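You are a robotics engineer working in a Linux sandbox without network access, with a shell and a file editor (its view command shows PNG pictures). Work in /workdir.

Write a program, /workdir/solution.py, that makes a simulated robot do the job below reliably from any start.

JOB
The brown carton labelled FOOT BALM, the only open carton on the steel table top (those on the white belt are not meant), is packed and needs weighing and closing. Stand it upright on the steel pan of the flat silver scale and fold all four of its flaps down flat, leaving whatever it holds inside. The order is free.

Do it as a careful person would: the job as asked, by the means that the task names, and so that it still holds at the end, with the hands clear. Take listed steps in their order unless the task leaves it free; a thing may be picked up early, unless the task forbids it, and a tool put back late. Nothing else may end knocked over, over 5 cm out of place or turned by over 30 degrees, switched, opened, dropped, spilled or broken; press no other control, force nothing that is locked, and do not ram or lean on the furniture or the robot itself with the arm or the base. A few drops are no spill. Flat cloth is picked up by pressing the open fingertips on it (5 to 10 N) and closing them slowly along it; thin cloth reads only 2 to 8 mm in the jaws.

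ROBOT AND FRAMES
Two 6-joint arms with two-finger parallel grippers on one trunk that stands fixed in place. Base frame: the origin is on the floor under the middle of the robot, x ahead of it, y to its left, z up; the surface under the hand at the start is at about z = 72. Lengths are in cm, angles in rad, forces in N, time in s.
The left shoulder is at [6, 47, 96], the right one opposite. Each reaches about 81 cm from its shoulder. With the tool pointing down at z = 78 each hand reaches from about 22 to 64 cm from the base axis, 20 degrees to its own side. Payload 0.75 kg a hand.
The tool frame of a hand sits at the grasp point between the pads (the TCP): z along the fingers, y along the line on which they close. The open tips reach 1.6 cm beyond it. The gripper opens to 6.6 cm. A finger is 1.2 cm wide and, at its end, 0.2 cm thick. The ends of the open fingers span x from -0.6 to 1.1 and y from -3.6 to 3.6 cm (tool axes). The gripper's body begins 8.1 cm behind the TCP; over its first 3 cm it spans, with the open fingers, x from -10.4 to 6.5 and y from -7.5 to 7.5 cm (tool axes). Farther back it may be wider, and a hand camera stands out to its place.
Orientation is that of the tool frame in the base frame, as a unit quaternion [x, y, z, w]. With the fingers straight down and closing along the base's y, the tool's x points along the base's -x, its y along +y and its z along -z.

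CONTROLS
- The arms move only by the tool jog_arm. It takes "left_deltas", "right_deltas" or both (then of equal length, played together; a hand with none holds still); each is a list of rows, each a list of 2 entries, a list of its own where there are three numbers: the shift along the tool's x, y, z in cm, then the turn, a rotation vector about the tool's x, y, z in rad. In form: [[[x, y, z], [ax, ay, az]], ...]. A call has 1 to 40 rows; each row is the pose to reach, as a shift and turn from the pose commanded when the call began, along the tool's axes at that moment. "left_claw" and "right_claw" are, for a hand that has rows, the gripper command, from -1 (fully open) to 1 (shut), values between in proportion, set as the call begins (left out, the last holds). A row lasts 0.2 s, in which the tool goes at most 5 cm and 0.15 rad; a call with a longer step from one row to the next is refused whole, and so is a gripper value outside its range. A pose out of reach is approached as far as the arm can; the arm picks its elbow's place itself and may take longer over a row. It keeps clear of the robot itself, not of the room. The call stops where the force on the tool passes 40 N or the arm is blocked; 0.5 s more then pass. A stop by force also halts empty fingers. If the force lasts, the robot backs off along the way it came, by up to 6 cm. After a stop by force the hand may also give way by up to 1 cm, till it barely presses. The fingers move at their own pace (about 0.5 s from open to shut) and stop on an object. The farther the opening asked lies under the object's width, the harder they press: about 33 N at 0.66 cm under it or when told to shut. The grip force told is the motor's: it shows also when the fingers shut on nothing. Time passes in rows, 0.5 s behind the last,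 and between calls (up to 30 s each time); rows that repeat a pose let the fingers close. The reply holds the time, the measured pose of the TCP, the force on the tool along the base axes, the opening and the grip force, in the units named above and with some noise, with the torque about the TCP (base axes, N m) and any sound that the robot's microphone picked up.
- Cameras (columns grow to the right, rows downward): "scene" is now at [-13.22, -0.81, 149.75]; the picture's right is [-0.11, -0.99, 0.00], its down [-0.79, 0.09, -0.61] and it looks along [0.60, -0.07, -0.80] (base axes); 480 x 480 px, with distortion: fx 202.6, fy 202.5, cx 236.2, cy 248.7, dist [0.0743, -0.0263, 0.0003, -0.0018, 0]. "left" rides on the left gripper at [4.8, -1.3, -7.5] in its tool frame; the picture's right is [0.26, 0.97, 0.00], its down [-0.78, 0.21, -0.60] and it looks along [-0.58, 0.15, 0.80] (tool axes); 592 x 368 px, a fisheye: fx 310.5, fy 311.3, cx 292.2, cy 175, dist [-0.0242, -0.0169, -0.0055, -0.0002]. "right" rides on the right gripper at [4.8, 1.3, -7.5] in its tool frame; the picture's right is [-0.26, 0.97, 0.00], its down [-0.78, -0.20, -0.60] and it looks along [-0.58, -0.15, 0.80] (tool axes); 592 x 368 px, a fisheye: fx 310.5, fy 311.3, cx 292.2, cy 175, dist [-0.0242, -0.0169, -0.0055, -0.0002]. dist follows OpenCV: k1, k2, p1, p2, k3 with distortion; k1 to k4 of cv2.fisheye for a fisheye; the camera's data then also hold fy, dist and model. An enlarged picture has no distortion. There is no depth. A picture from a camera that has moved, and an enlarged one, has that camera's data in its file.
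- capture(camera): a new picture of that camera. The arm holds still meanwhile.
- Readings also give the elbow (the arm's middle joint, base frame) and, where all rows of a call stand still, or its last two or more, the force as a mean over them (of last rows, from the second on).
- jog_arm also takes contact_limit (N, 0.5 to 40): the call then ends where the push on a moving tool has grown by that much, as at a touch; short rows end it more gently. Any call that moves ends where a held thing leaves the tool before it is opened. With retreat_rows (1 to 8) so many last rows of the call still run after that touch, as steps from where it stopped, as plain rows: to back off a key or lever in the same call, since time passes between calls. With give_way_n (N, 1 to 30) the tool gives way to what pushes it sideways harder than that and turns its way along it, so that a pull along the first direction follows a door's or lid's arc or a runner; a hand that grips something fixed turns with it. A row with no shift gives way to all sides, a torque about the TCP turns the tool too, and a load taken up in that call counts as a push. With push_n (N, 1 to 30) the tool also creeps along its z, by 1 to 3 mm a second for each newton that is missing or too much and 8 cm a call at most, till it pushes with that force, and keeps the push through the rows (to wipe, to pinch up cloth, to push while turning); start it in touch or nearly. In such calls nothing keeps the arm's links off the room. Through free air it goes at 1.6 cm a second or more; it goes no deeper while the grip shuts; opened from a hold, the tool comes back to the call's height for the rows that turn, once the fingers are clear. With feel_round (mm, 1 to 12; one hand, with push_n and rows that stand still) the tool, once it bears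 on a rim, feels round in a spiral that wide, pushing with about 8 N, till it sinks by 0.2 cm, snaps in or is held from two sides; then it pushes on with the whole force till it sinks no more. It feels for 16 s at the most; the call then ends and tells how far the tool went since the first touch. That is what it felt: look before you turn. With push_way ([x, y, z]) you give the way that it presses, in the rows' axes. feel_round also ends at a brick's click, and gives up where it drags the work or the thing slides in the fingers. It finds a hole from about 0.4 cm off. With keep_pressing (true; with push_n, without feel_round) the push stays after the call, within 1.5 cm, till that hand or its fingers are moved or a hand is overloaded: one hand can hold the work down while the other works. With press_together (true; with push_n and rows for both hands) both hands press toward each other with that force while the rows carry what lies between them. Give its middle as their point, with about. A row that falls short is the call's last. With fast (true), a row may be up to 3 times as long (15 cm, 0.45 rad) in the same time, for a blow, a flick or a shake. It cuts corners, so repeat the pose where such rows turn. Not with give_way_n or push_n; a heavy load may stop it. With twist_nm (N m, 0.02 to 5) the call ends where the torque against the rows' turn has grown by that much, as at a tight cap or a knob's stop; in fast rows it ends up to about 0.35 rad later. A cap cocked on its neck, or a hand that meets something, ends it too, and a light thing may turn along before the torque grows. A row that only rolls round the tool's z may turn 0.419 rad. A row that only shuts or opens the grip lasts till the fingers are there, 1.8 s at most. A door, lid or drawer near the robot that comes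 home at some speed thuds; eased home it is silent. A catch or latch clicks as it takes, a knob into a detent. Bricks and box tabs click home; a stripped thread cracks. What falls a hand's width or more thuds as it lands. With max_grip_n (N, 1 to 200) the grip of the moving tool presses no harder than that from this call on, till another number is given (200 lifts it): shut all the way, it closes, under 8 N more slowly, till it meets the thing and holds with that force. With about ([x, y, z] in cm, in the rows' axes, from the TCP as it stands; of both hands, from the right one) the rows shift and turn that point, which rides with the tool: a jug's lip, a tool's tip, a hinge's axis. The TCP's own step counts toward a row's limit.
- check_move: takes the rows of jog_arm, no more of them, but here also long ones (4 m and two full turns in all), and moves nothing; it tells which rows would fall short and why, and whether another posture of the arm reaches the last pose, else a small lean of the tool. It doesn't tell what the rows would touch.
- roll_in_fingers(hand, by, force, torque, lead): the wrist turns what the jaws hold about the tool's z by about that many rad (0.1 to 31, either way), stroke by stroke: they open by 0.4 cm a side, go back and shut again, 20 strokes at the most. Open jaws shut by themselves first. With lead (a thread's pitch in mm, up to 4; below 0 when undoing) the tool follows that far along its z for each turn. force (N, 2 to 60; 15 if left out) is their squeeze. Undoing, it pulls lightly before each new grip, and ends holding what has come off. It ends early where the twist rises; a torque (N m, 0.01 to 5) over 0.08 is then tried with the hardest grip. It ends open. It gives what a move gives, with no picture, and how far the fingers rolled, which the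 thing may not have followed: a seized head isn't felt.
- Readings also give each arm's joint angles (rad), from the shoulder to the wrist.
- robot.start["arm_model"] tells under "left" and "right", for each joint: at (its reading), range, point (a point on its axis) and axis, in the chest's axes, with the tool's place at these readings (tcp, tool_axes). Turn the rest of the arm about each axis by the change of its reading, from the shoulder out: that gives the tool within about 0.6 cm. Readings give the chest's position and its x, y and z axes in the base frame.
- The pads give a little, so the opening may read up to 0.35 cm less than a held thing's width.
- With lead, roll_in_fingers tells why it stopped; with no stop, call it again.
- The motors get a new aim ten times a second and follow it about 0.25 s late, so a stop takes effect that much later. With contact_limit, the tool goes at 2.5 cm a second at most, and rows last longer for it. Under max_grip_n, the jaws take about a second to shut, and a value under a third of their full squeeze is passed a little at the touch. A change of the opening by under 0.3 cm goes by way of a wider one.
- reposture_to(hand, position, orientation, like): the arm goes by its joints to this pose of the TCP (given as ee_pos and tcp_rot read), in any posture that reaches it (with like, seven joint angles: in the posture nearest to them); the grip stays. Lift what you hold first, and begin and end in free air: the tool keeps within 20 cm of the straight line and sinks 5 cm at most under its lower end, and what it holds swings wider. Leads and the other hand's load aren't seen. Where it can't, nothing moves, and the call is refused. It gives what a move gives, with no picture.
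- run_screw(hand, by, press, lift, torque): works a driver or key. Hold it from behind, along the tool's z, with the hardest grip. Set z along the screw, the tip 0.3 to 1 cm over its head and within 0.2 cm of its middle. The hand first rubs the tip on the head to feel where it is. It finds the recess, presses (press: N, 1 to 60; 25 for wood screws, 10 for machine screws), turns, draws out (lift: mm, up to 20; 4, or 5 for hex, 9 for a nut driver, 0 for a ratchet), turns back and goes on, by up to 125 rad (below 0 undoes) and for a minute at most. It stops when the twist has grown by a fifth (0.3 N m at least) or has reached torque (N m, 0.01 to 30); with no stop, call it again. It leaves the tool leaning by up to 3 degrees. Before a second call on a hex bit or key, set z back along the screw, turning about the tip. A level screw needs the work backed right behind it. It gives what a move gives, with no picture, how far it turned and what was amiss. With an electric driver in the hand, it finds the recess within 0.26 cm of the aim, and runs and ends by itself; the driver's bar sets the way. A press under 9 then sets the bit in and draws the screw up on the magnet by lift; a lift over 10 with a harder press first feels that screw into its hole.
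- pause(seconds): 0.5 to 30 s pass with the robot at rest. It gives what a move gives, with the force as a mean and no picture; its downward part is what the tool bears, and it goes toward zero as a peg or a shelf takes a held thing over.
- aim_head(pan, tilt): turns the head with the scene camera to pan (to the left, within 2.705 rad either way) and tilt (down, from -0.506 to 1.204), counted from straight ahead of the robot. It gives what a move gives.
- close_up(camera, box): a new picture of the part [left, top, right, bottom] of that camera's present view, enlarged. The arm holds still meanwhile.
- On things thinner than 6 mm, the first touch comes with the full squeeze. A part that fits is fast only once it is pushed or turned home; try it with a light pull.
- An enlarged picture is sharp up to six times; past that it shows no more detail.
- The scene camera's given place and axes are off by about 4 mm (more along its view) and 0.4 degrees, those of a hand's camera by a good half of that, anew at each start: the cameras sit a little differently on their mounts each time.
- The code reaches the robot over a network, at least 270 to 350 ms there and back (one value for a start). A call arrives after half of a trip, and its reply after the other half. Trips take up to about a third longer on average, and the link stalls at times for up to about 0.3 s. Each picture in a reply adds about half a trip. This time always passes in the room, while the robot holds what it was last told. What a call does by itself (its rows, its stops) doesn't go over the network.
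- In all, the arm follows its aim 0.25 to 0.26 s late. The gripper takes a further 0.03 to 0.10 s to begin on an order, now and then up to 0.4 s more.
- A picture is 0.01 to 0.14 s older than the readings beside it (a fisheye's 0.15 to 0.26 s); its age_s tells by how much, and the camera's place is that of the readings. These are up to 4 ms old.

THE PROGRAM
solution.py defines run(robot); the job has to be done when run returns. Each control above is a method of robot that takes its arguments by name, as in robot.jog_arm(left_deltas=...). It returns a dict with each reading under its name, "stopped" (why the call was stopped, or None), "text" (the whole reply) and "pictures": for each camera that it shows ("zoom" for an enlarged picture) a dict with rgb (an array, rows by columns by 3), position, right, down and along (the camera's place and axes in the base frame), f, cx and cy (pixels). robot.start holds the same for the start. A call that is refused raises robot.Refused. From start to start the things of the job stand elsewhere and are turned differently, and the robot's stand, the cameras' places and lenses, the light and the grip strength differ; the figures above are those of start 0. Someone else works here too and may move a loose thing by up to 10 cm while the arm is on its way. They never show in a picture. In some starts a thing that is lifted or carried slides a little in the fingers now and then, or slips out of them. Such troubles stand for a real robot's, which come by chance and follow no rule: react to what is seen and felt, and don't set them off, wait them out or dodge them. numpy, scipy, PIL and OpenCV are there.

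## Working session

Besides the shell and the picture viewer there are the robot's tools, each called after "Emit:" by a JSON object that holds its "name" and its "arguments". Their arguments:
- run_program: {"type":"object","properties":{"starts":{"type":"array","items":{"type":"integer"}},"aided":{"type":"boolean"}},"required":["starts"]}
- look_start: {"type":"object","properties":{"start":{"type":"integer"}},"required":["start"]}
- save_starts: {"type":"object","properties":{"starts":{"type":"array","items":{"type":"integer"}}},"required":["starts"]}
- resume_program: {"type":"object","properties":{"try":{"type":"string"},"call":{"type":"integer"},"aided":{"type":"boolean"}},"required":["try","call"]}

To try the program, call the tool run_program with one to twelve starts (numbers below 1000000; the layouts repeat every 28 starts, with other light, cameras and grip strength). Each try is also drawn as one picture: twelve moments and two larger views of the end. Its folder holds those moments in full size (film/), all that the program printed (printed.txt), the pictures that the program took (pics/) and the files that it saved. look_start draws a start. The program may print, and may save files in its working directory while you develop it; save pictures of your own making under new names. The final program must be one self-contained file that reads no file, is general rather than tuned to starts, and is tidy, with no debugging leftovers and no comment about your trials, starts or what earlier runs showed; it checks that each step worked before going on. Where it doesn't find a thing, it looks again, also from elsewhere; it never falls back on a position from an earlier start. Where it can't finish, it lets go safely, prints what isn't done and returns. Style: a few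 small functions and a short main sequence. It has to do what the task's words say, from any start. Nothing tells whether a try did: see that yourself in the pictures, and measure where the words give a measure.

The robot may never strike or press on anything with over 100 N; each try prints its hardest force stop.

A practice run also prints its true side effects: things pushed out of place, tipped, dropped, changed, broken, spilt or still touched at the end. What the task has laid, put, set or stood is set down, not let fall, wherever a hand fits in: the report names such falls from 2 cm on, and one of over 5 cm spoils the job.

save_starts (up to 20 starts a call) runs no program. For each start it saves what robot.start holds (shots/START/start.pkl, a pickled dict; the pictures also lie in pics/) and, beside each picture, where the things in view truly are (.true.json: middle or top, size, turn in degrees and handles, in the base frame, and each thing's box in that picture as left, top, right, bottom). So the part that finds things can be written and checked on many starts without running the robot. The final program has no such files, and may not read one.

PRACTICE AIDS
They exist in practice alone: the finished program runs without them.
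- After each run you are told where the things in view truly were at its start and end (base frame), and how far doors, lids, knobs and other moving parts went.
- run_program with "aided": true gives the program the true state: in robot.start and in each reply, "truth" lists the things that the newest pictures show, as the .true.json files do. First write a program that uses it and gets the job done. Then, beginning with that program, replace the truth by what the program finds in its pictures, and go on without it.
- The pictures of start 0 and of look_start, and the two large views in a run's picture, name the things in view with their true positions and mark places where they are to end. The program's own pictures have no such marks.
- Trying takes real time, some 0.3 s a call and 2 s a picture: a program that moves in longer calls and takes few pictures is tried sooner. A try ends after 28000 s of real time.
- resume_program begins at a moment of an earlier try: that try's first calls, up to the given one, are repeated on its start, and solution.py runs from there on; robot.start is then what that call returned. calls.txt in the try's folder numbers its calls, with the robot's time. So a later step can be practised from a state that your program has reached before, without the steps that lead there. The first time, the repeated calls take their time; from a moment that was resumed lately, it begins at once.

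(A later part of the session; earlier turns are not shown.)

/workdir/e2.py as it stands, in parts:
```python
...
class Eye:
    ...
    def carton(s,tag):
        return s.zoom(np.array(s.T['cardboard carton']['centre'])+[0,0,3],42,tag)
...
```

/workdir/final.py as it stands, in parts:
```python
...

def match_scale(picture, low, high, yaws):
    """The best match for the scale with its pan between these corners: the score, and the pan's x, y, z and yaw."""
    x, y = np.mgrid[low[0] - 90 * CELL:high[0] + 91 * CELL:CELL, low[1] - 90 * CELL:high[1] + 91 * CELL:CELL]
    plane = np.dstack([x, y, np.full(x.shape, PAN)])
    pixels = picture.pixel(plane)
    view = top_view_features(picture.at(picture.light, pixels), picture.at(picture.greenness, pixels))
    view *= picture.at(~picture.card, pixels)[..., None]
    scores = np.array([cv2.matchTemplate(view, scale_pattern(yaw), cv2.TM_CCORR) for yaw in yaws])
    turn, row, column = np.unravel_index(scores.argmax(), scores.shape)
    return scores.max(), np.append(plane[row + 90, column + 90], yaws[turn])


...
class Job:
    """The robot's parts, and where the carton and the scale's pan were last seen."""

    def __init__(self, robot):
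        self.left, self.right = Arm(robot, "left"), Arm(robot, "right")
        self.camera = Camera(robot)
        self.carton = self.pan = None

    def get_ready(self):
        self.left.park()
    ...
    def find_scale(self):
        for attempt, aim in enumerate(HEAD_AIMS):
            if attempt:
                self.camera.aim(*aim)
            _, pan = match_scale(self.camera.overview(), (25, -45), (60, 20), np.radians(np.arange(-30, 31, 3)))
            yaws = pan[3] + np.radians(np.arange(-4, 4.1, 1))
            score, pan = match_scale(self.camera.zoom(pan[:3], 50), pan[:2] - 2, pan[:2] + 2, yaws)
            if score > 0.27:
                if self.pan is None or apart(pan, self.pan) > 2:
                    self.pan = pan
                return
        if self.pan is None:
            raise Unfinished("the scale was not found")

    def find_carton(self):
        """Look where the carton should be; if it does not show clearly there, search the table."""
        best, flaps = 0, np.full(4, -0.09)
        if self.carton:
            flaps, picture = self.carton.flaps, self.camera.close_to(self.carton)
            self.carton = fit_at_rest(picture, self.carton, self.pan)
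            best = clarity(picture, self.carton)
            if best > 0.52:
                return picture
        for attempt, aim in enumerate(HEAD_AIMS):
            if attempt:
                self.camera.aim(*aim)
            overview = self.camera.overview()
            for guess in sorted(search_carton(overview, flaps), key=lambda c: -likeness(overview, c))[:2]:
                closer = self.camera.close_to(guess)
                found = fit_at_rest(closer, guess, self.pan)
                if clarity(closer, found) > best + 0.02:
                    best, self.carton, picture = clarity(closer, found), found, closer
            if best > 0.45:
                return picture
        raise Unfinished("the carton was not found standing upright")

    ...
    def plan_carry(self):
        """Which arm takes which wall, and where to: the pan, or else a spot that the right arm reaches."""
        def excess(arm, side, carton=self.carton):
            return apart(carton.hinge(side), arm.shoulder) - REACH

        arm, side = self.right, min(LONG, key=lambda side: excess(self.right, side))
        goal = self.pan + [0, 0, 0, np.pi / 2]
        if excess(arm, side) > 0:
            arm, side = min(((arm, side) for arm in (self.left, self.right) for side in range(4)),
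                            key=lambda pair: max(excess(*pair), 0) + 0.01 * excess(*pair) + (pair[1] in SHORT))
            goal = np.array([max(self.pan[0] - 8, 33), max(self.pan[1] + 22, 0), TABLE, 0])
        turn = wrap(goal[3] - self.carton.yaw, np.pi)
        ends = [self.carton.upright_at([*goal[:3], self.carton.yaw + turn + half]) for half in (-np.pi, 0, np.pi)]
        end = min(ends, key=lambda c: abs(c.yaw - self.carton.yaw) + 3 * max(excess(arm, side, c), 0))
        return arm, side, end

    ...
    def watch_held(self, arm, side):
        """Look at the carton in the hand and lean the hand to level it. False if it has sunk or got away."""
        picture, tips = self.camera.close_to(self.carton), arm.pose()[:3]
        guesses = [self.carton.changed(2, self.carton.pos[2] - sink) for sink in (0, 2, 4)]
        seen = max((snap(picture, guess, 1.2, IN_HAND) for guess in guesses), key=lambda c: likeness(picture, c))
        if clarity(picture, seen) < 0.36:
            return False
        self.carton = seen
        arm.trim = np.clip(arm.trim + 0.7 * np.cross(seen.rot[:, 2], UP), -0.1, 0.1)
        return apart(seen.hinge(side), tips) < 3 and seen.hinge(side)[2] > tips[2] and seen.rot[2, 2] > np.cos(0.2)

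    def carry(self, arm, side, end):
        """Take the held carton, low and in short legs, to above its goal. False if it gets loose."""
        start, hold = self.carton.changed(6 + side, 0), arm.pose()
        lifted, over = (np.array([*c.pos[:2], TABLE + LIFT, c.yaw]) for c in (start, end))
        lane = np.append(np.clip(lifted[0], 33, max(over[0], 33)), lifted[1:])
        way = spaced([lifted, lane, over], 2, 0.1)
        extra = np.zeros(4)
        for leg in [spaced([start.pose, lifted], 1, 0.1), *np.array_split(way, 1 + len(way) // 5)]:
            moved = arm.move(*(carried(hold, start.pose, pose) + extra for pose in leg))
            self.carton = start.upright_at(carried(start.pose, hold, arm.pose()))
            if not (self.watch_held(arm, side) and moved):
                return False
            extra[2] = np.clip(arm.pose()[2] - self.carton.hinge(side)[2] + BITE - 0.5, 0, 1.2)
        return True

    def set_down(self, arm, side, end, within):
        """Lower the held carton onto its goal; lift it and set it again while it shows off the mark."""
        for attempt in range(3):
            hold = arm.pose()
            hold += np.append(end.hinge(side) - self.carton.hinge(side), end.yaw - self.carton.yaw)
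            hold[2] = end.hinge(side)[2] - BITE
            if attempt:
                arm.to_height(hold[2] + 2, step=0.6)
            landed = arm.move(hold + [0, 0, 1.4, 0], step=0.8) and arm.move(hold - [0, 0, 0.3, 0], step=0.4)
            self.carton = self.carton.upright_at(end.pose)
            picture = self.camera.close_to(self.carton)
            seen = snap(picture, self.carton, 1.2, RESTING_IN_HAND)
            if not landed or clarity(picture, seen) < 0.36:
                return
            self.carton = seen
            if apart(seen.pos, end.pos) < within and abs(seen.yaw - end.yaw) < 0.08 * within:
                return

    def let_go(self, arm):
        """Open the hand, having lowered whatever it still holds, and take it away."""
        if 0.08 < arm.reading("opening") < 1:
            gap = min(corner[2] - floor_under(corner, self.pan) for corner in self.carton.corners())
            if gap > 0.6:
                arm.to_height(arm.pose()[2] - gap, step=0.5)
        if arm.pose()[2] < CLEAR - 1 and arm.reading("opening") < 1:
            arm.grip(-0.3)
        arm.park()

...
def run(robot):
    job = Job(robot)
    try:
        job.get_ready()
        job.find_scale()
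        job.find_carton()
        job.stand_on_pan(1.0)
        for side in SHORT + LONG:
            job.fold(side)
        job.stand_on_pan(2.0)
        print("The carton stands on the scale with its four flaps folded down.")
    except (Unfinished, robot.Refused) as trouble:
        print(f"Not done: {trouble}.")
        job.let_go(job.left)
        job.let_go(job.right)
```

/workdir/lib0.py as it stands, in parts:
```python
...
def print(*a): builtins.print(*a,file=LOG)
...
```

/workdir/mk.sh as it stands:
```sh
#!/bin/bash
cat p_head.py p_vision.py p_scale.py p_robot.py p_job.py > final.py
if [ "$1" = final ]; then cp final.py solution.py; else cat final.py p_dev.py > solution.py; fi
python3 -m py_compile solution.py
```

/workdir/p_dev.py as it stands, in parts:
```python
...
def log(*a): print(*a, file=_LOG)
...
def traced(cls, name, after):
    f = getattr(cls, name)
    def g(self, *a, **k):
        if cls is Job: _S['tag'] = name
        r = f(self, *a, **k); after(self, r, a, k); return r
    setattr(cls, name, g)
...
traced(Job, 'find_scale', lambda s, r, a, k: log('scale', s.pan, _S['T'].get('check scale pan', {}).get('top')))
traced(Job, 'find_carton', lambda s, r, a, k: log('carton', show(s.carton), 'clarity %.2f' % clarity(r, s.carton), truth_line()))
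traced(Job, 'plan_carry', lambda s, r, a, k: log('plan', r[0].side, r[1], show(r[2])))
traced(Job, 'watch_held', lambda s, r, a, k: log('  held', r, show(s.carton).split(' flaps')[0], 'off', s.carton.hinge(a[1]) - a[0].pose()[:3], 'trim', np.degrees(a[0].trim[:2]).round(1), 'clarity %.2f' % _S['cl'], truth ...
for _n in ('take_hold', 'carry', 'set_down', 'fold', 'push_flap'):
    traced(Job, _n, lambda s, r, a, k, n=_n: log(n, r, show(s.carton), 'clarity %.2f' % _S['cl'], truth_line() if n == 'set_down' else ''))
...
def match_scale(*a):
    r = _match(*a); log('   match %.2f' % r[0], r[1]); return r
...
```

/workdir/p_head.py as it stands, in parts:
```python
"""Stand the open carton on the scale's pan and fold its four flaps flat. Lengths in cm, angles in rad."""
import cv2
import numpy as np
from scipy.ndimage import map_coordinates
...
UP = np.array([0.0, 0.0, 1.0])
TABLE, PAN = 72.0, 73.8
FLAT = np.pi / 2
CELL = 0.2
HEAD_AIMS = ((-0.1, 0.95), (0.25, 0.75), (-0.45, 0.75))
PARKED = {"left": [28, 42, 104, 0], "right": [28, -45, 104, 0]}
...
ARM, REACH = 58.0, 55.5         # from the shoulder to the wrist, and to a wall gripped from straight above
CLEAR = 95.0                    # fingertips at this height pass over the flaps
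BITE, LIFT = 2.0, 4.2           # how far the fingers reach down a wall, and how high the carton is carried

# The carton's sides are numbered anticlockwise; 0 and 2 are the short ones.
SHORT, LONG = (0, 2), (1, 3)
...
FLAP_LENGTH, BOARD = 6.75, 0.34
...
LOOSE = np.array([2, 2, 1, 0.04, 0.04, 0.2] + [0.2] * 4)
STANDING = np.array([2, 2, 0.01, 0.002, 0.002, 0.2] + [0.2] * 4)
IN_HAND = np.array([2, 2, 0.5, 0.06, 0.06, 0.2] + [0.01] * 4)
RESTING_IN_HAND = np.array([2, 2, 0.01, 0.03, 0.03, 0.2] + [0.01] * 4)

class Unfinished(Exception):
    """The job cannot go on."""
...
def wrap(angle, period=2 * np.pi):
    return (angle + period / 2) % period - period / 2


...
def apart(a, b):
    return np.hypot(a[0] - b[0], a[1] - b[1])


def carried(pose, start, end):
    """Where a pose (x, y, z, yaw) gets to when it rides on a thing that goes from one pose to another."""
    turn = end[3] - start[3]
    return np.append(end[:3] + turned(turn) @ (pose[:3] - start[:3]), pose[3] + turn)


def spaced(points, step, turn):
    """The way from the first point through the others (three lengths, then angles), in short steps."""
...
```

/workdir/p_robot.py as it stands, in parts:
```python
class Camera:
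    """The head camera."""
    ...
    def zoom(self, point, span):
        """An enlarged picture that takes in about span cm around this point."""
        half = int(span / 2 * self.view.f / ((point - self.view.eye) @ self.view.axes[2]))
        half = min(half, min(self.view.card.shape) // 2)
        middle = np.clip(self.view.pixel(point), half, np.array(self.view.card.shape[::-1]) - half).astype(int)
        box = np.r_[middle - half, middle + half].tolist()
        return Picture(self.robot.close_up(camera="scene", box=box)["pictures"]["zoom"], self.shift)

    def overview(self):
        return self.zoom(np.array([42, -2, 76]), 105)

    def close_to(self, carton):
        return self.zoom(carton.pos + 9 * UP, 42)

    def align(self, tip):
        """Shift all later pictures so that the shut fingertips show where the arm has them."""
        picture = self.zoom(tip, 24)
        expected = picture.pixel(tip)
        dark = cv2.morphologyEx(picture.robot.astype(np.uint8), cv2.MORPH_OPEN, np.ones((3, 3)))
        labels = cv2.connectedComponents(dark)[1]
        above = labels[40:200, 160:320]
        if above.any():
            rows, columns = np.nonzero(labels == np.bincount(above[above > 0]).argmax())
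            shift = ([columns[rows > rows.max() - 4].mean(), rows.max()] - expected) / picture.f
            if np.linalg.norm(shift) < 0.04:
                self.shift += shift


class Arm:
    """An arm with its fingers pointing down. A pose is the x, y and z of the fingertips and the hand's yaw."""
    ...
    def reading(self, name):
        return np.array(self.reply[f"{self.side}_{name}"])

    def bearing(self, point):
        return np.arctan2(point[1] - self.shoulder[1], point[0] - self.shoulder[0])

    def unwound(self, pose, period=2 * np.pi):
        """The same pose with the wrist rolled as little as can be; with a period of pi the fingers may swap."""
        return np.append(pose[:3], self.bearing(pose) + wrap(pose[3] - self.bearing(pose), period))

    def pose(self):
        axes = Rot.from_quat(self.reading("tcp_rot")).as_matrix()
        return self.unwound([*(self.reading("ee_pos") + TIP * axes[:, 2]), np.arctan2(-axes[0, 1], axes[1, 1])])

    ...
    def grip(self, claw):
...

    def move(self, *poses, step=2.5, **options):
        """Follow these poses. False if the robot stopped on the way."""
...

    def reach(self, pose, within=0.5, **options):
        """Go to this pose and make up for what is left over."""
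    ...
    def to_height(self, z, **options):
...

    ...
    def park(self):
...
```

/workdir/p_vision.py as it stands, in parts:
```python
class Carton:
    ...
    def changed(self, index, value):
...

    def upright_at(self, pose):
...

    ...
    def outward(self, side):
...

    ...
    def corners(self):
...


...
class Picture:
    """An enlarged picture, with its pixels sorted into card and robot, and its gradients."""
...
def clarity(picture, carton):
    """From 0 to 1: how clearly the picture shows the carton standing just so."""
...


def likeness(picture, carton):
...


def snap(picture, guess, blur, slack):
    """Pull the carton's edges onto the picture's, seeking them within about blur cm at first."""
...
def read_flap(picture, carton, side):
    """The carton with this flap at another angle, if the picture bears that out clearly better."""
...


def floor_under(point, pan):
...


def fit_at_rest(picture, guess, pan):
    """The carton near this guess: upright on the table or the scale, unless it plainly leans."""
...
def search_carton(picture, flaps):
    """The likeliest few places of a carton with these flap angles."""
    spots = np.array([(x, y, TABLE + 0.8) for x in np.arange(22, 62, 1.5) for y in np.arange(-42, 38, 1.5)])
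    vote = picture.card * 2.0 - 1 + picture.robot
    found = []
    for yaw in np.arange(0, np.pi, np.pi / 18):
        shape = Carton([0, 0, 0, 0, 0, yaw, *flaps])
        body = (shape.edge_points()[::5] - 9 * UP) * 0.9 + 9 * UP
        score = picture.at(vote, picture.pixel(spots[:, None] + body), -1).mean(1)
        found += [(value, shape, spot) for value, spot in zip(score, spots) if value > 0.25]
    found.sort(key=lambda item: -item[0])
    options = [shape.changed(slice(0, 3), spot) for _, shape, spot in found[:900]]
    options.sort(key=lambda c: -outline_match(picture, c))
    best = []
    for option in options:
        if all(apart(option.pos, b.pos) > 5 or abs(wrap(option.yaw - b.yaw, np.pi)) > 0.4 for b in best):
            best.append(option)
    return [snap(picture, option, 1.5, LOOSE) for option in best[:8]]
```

View /workdir/v/b.png

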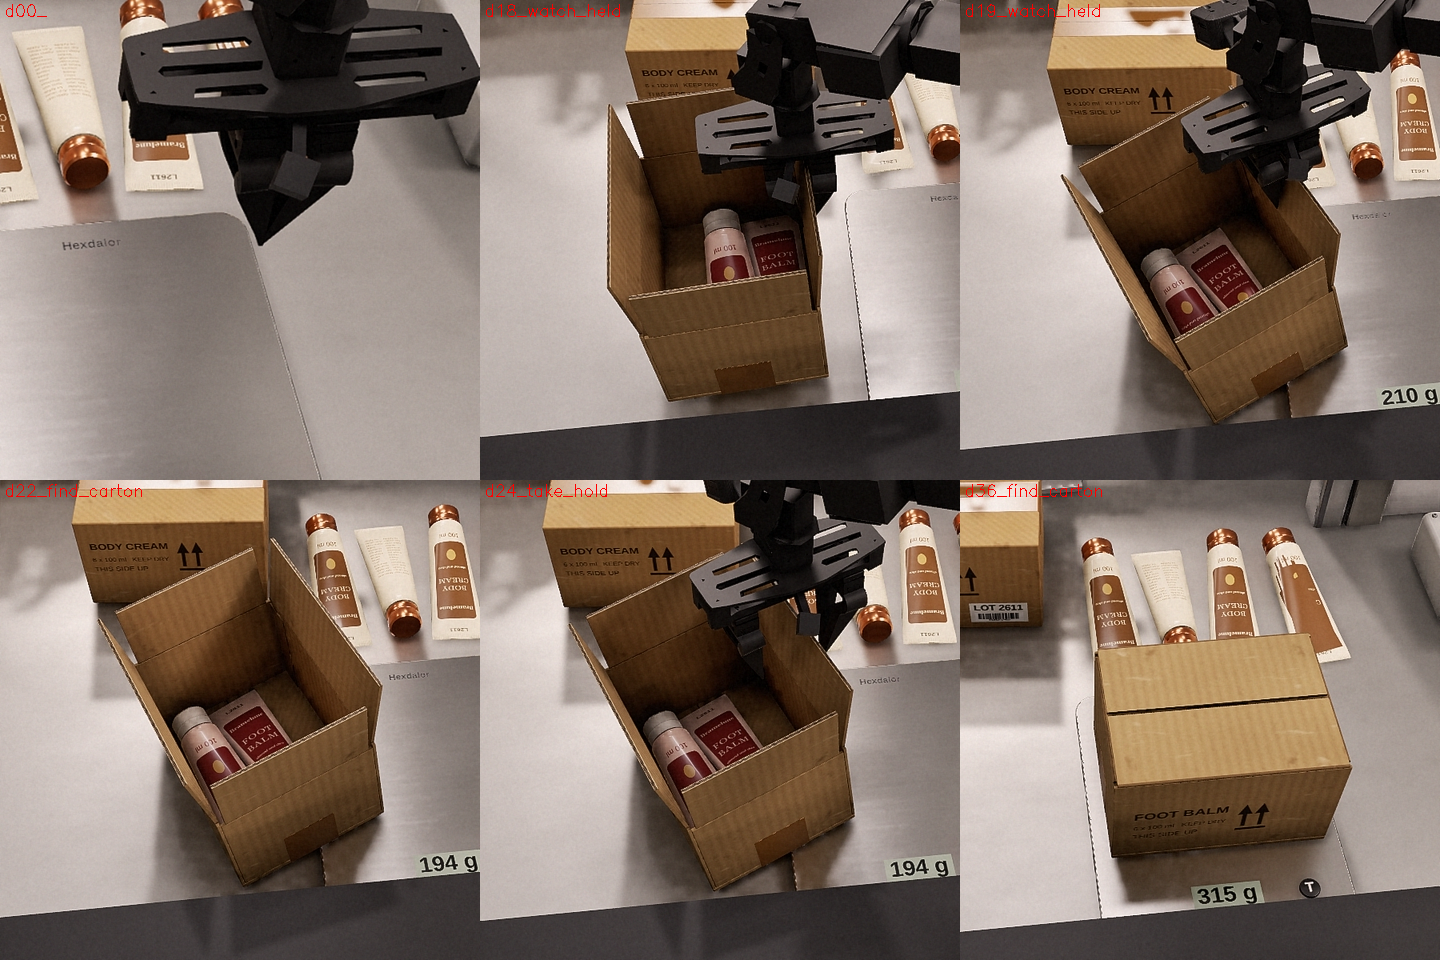

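```bash
cd /workdir && cat > p_job.py <<'E'


class Job:
    """The robot's parts, and where the carton and the scale's pan were last seen."""

    def __init__(self, robot):
        self.left, self.right = Arm(robot, "left"), Arm(robot, "right")
        self.camera = Camera(robot)
        self.carton = self.pan = None
        self.folded = set()

    def get_ready(self):
        """Align the camera on the right fingertips, and take both hands out of its view."""
        self.left.park()
        self.right.grip(1)
        self.right.reach(np.array([28, -20, CLEAR, 0]))
        self.camera.align(self.right.pose()[:3] - [0.6, 0, 0])
        self.right.park()

    def find_scale(self):
        for overview in self.camera.overviews():
            _, pan = match_scale(overview, np.array([42, -10]), np.array([18, 35]), np.arange(-0.6, 0.61, 0.05))
            yaws = pan[3] + np.linspace(-0.06, 0.06, 9)
            score, pan = match_scale(self.camera.zoom(pan[:3], 50), pan[:2], 2, yaws)
            if score > 0.27:
                self.pan = pan
                return
        raise Unfinished("the scale was not found")

    def check_scale(self):
        """Find the scale anew if it shows clearly better at another place."""
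        picture, yaws = self.camera.zoom(self.pan[:3], 60), self.pan[3] + np.arange(-0.5, 0.51, 0.025)
        here, _ = match_scale(picture, self.pan[:2], 1, yaws)
        best, pan = match_scale(picture, self.pan[:2], 12, yaws)
        if best > max(here + 0.1, 0.27):
            self.pan = pan

    def find_carton(self):
        """Look where the carton should be; if it does not show clearly there, search the table."""
        best, flaps = 0, np.full(4, -0.09)
        if self.carton:
            flaps, picture = self.carton.flaps, self.camera.close_to(self.carton)
            self.carton = fit_at_rest(picture, self.carton, self.pan)
            best = clarity(picture, self.carton)
            if best > 0.52:
                return picture
        for overview in self.camera.overviews():
            for guess in search_carton(overview, flaps)[:2]:
                closer = self.camera.close_to(guess)
                found = fit_at_rest(closer, guess, self.pan)
                if clarity(closer, found) > best + 0.02:
                    best, self.carton, picture = clarity(closer, found), found, closer
            if best > 0.45:
                return picture
        self.carton = None
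        raise Unfinished("the carton was not found standing upright")

    def still_there(self):
        """Whether the carton, with a hand over it, shows where it was last seen."""
        picture = self.camera.close_to(self.carton)
        seen = snap(picture, self.carton, 1.0, RESTING)
        shifted = apart(seen.pos, self.carton.pos) > 1.2 or abs(seen.yaw - self.carton.yaw) > 0.1
        return clarity(picture, seen) > 0.36 and not shifted

    def on_pan(self, within):
        askew = abs(wrap(self.carton.yaw - self.pan[3] - np.pi / 2, np.pi))
        return apart(self.carton.pos, self.pan) < within and askew < 0.08 * within and self.carton.rot[2, 2] > 0.999

    def plan_carry(self):
        """Which arm takes which wall, and where to: the pan, or else a spot that the right arm reaches."""
        def excess(arm, side, carton=self.carton):
            return apart(carton.hinge(side), arm.shoulder) - REACH

        arm, side = self.right, min(LONG, key=lambda side: excess(self.right, side))
        goal = self.pan + [0, 0, 0, np.pi / 2]
        if excess(arm, side) > 0:
            arm, side = min(((arm, side) for arm in (self.left, self.right) for side in range(4)),
                            key=lambda pair: max(excess(*pair), 0) + 0.01 * excess(*pair) + (pair[1] in SHORT))
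            goal = np.array([max(self.pan[0] - 8, 33), max(self.pan[1] + 22, 0), TABLE, 0])
        yaw = self.carton.yaw + wrap(goal[3] - self.carton.yaw, np.pi)
        ends = [self.carton.upright_at([*goal[:3], yaw + half]) for half in (-np.pi, 0, np.pi)]
        return arm, side, min(ends, key=lambda c: abs(c.yaw - self.carton.yaw) + 3 * max(excess(arm, side, c), 0))

    def take_hold(self, arm, side, end):
        """Pinch the middle of a wall from above, with the wrist free for the turn to come."""
        hinge, half_turn = self.carton.hinge(side), (end.yaw - self.carton.yaw) / 2
        along = self.carton.yaw + (side + 1) * np.pi / 2
        yaw = arm.unwound([*(hinge + end.hinge(side)) / 2, along + half_turn], np.pi)[3] - half_turn
        astride = hinge + 0.4 * self.carton.outward(side)
        arm.grip(-0.8)
        for height, step in ((FLAP_LENGTH + 2.7, 3), (1, 1.5)):
            if not (arm.reach(np.append(astride + height * UP, yaw), step=step) and self.still_there()):
                return False
        arm.move(np.append(hinge - BITE * UP, yaw), step=0.7)
        arm.grip(1)
        return arm.holds_card()

    def watch_held(self, arm, side):
        """Look at the carton in the hand and lean the hand to level it. False if it has sunk or got away."""
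        picture, tips = self.camera.close_to(self.carton), arm.pose()[:3]
        guesses = [self.carton.changed(2, self.carton.pos[2] - sink) for sink in (0, 2, 4)]
        seen = max((snap(picture, guess, 1.2, HANGING) for guess in guesses), key=lambda c: likeness(picture, c))
        if clarity(picture, seen) < 0.36:
            return False
        self.carton = seen
        arm.trim = np.clip(arm.trim + 0.7 * np.cross(seen.rot[:, 2], UP), -0.1, 0.1)
        bite = seen.hinge(side)[2] - tips[2]
        return arm.holds_card() and apart(seen.hinge(side), tips) < 3 and bite > 0.4 and seen.rot[2, 2] > np.cos(0.2)

    def carry(self, arm, side, end):
        """Take the held carton, low and in short legs, to above its goal. False if it gets loose."""
        start = self.carton.upright_at(self.carton.pose).changed(6 + side, 0)
        hold = np.append(start.hinge(side) - BITE * UP, arm.pose()[3])
        lifted, over = (np.array([*c.pos[:2], TABLE + LIFT, c.yaw]) for c in (start, end))
        lane = np.append(np.clip(lifted[0], 33, max(over[0], 33)), lifted[1:])
        way = spaced([lifted, lane, over], 2, 0.1)
        sunk = 0
        for leg in [spaced([start.pose, lifted], 1, 0.1), *np.array_split(way, 1 + len(way) // 5)]:
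            moved = arm.move(*(carried(hold, start.pose, pose) + [0, 0, sunk, 0] for pose in leg))
            self.carton = start.upright_at(carried(start.pose, hold, arm.pose()))
            if not (self.watch_held(arm, side) and moved):
                return False
            sunk = np.clip(arm.pose()[2] + BITE - self.carton.hinge(side)[2] - 0.4, 0, 1.2)
        return True

    def set_down(self, arm, side, end, within):
        """Lower the held carton onto its goal; lift it and set it again while it shows off the mark."""
        for attempt in range(3):
            hold = arm.pose() + np.append(end.hinge(side) - self.carton.hinge(side), end.yaw - self.carton.yaw)
            hold[2] = end.hinge(side)[2] - BITE
            if attempt:
                arm.to_height(hold[2] + 2, step=0.6)
            landed = arm.move(hold + [0, 0, 1.4, 0], step=0.8) and arm.move(hold - [0, 0, 0.3, 0], step=0.4)
            self.carton = self.carton.upright_at(end.pose)
            picture = self.camera.close_to(self.carton)
            seen = snap(picture, self.carton, 1.2, RESTING)
            if not landed or clarity(picture, seen) < 0.36:
                return
            self.carton = seen
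            if apart(seen.pos, end.pos) < within and abs(seen.yaw - end.yaw) < 0.08 * within:
                return

    def let_go(self, arm):
        """Open the hand, having lowered whatever it still holds, and take it away."""
        if arm.holds_card() and self.carton:
            gap = min(corner[2] - floor_under(corner, self.pan) for corner in self.carton.corners())
            if gap > 0.6:
                arm.to_height(arm.pose()[2] - gap, step=0.5)
        if arm.pose()[2] < CLEAR - 1 and arm.reading("opening") < 1:
            arm.grip(-0.3)
        arm.park()

    def stand_on_pan(self, within):
        for _ in range(10):
            if self.on_pan(within) or self.folded & set(LONG):
                break
            arm, side, end = self.plan_carry()
            if self.take_hold(arm, side, end) and self.carry(arm, side, end):
                self.set_down(arm, side, end, 0.5 if end.pos[2] == PAN else 2)
            self.let_go(arm)
            self.check_scale()
            self.find_carton()
        if not self.on_pan(2.5):
            raise Unfinished("the carton could not be brought onto the pan")

    def push_flap(self, side, angle):
        """Sweep a flap inward with the shut fingers and ease it down to this angle. False if it was not touched."""
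        arm, hinge, inward = self.right, self.carton.hinge(side), -self.carton.outward(side)
        yaw = arm.unwound([*hinge, self.carton.yaw + side * np.pi / 2], np.pi)[3]
        angles = np.append(np.linspace(min(self.carton.flaps[side], 0) - 0.42, 1.3, 14), angle)
        arc = [np.append(hinge + inward * (PUSH_AT * sin - 0.9 * cos) + UP * (PUSH_AT * cos + BOARD / 2), yaw)
               for sin, cos in zip(np.sin(angles), np.cos(angles))]
        arm.grip(1)
        ready = arm.reach(np.array([*arc[0][:2], CLEAR, yaw]), step=3) and self.still_there()
        if ready and arm.move(*arc[:-1], step=1.2):
            for z in arc[-1][2] + np.array([0.6, 0]):
                if arm.pose()[2] > z + 0.08 and not arm.to_height(z, step=0.15):
                    break
            self.carton = self.carton.changed(6 + side, min(angle, FLAT + 0.05))
        arm.park()
        return ready

    def fold(self, side):
        """Fold a flap, a little deeper each time until it shows flat. A short flap that stands up blocks a long one."""
        angle, enough = np.radians((89.5, 90.5) if side in SHORT else (94, 87))
        for _ in range(5):
            self.stand_on_pan(1.5)
            pushed = self.push_flap(side, angle)
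            picture = self.find_carton()
            if pushed:
                self.carton = snap(picture, read_flap(picture, self.carton, side), 0.25, STANDING)
                if self.carton.flaps[side] > enough:
                    self.folded.add(side)
                    return
                angle = min(angle + 0.06, FLAT + 0.2)
                if side in LONG and self.carton.flaps[side] < 0.8 and not self.folded & set(LONG):
                    for blocking in SHORT:
                        self.push_flap(blocking, angle)
        raise Unfinished("a flap does not lie flat")

    def give_up(self, reason):
        placed = self.carton is not None and self.on_pan(2.5)
        print(f"Not done, as {reason}: the carton is {'' if placed else 'not '}on the pan, "
              f"and {4 - len(self.folded)} of its flaps are still to be folded.")
        for arm in (self.left, self.right):
            with suppress(arm.robot.Refused):
                self.let_go(arm)


def run(robot):
    job = Job(robot)
    try:
        job.get_ready()
        job.find_scale()
        job.find_carton()
        job.stand_on_pan(1.0)
        for side in SHORT + LONG:
            job.fold(side)
        job.stand_on_pan(2.5)
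        print("The carton stands on the scale with its four flaps folded down.")
    except (Unfinished, robot.Refused) as reason:
        job.give_up(reason)
E
python3 - <<'E'
s=open('p_head.py').read()
s=s.replace("import cv2\n","from contextlib import suppress\n\nimport cv2\n")
s=s.replace("RESTING_IN_HAND","RESTING").replace("IN_HAND","HANGING").replace("2.0, 4.2 ","2.0, 4.0 ")
s=s.replace("how high the carton is carried\n","how high the carton is carried\nPUSH_AT = 4.8                   # how far from its hinge a flap is pushed\n")
open('p_head.py','w').write(s)
s=open('p_scale.py').read()
s=s.replace('''def match_scale(picture, low, high, yaws):
    """The best match for the scale with its pan between these corners: the score, and the pan's x, y, z and yaw."""
    x, y = np.mgrid[low[0] - 90 * CELL:high[0] + 91 * CELL:CELL, low[1] - 90 * CELL:high[1] + 91 * CELL:CELL]
''','''def match_scale(picture, middle, within, yaws):
    """The best match for the scale with its pan this near a point: the score, and the pan's x, y, z and yaw."""
    low, high = middle - within - 90 * CELL, middle + within + 90.5 * CELL
    x, y = np.mgrid[low[0]:high[0]:CELL, low[1]:high[1]:CELL]
''')
open('p_scale.py','w').write(s)
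s=open('p_vision.py').read()
s=s.replace('''    return [snap(picture, option, 1.5, LOOSE) for option in best[:8]]''','''    return sorted((snap(picture, option, 1.5, LOOSE) for option in best[:8]), key=lambda c: -likeness(picture, c))''')
s=s.replace('"""The likeliest few places of a carton with these flap angles."""','"""The likeliest few places of a carton with these flap angles, the best first."""')
open('p_vision.py','w').write(s)
s=open('p_robot.py').read()
s=s.replace('''    def overview(self):
        return self.zoom(np.array([42, -2, 76]), 105)
''','''    def overviews(self):
        """Pictures of the whole table: one as the head stands, then more with the head turned other ways."""
        yield self.zoom(TABLE_MIDDLE, 105)
        for aim in HEAD_AIMS[::-1]:
            self.aim(*aim)
            yield self.zoom(TABLE_MIDDLE, 105)
''')
s=s.replace("picture.robot.astype(np.uint8), cv2.MORPH_OPEN, np.ones((3, 3))","np.uint8(picture.robot & (picture.light < np.log(0.36))), cv2.MORPH_OPEN, np.ones((3, 3))")
s=s.replace('''    def bearing(self''','''    def holds_card(self):
        return 0.08 < self.reading("opening") < 1

    def bearing(self''')
open('p_robot.py','w').write(s)
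s=open('p_head.py').read()
s=s.replace("HEAD_AIMS =","TABLE_MIDDLE = np.array([42.0, -2.0, 76.0])\nHEAD_AIMS =")
open('p_head.py','w').write(s)
s=open('p_dev.py').read()
s=s.replace("for _n in ('take_hold',","for _n in ('still_there', 'take_hold',")
s=s.replace("traced(Job, 'find_carton'","traced(Job, 'check_scale', lambda s, r, a, k: log('check', s.pan))\ntraced(Job, 'find_carton'")
open('p_dev.py','w').write(s)
E
./mk.sh && python3 - <<'E'
exec(open('/workdir/final.py').read())
import pickle,glob
# offline check that the alignment still finds the same tips
for f in sorted(glob.glob('/workdir/runs/00[89]*/d00_.pkl')):
    p=Picture(pickle.load(open(f,'rb'))['pic']); out=[]
    for m in (p.robot,p.robot&(p.light<np.log(.36))):
        labels=cv2.connectedComponents(cv2.morphologyEx(np.uint8(m),cv2.MORPH_OPEN,np.ones((3,3))))[1]; ab=labels[40:200,160:320]
        r,c=np.nonzero(labels==np.bincount(ab[ab>0]).argmax()); out.append((round(c[r>r.max()-4].mean()),int(r.max())))
    print(f[14:25],out)
E
```

```text
008_start12 [(277, 247), (277, 246)]
008_start13 [(224, 238), (223, 238)]
008_start2/ [(254, 225), (254, 224)]
009_start11 [(269, 262), (270, 261)]
009_start13 [(221, 235), (221, 235)]
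009_start22 [(260, 245), (260, 244)]
009_start25 [(264, 230), (264, 230)]
```

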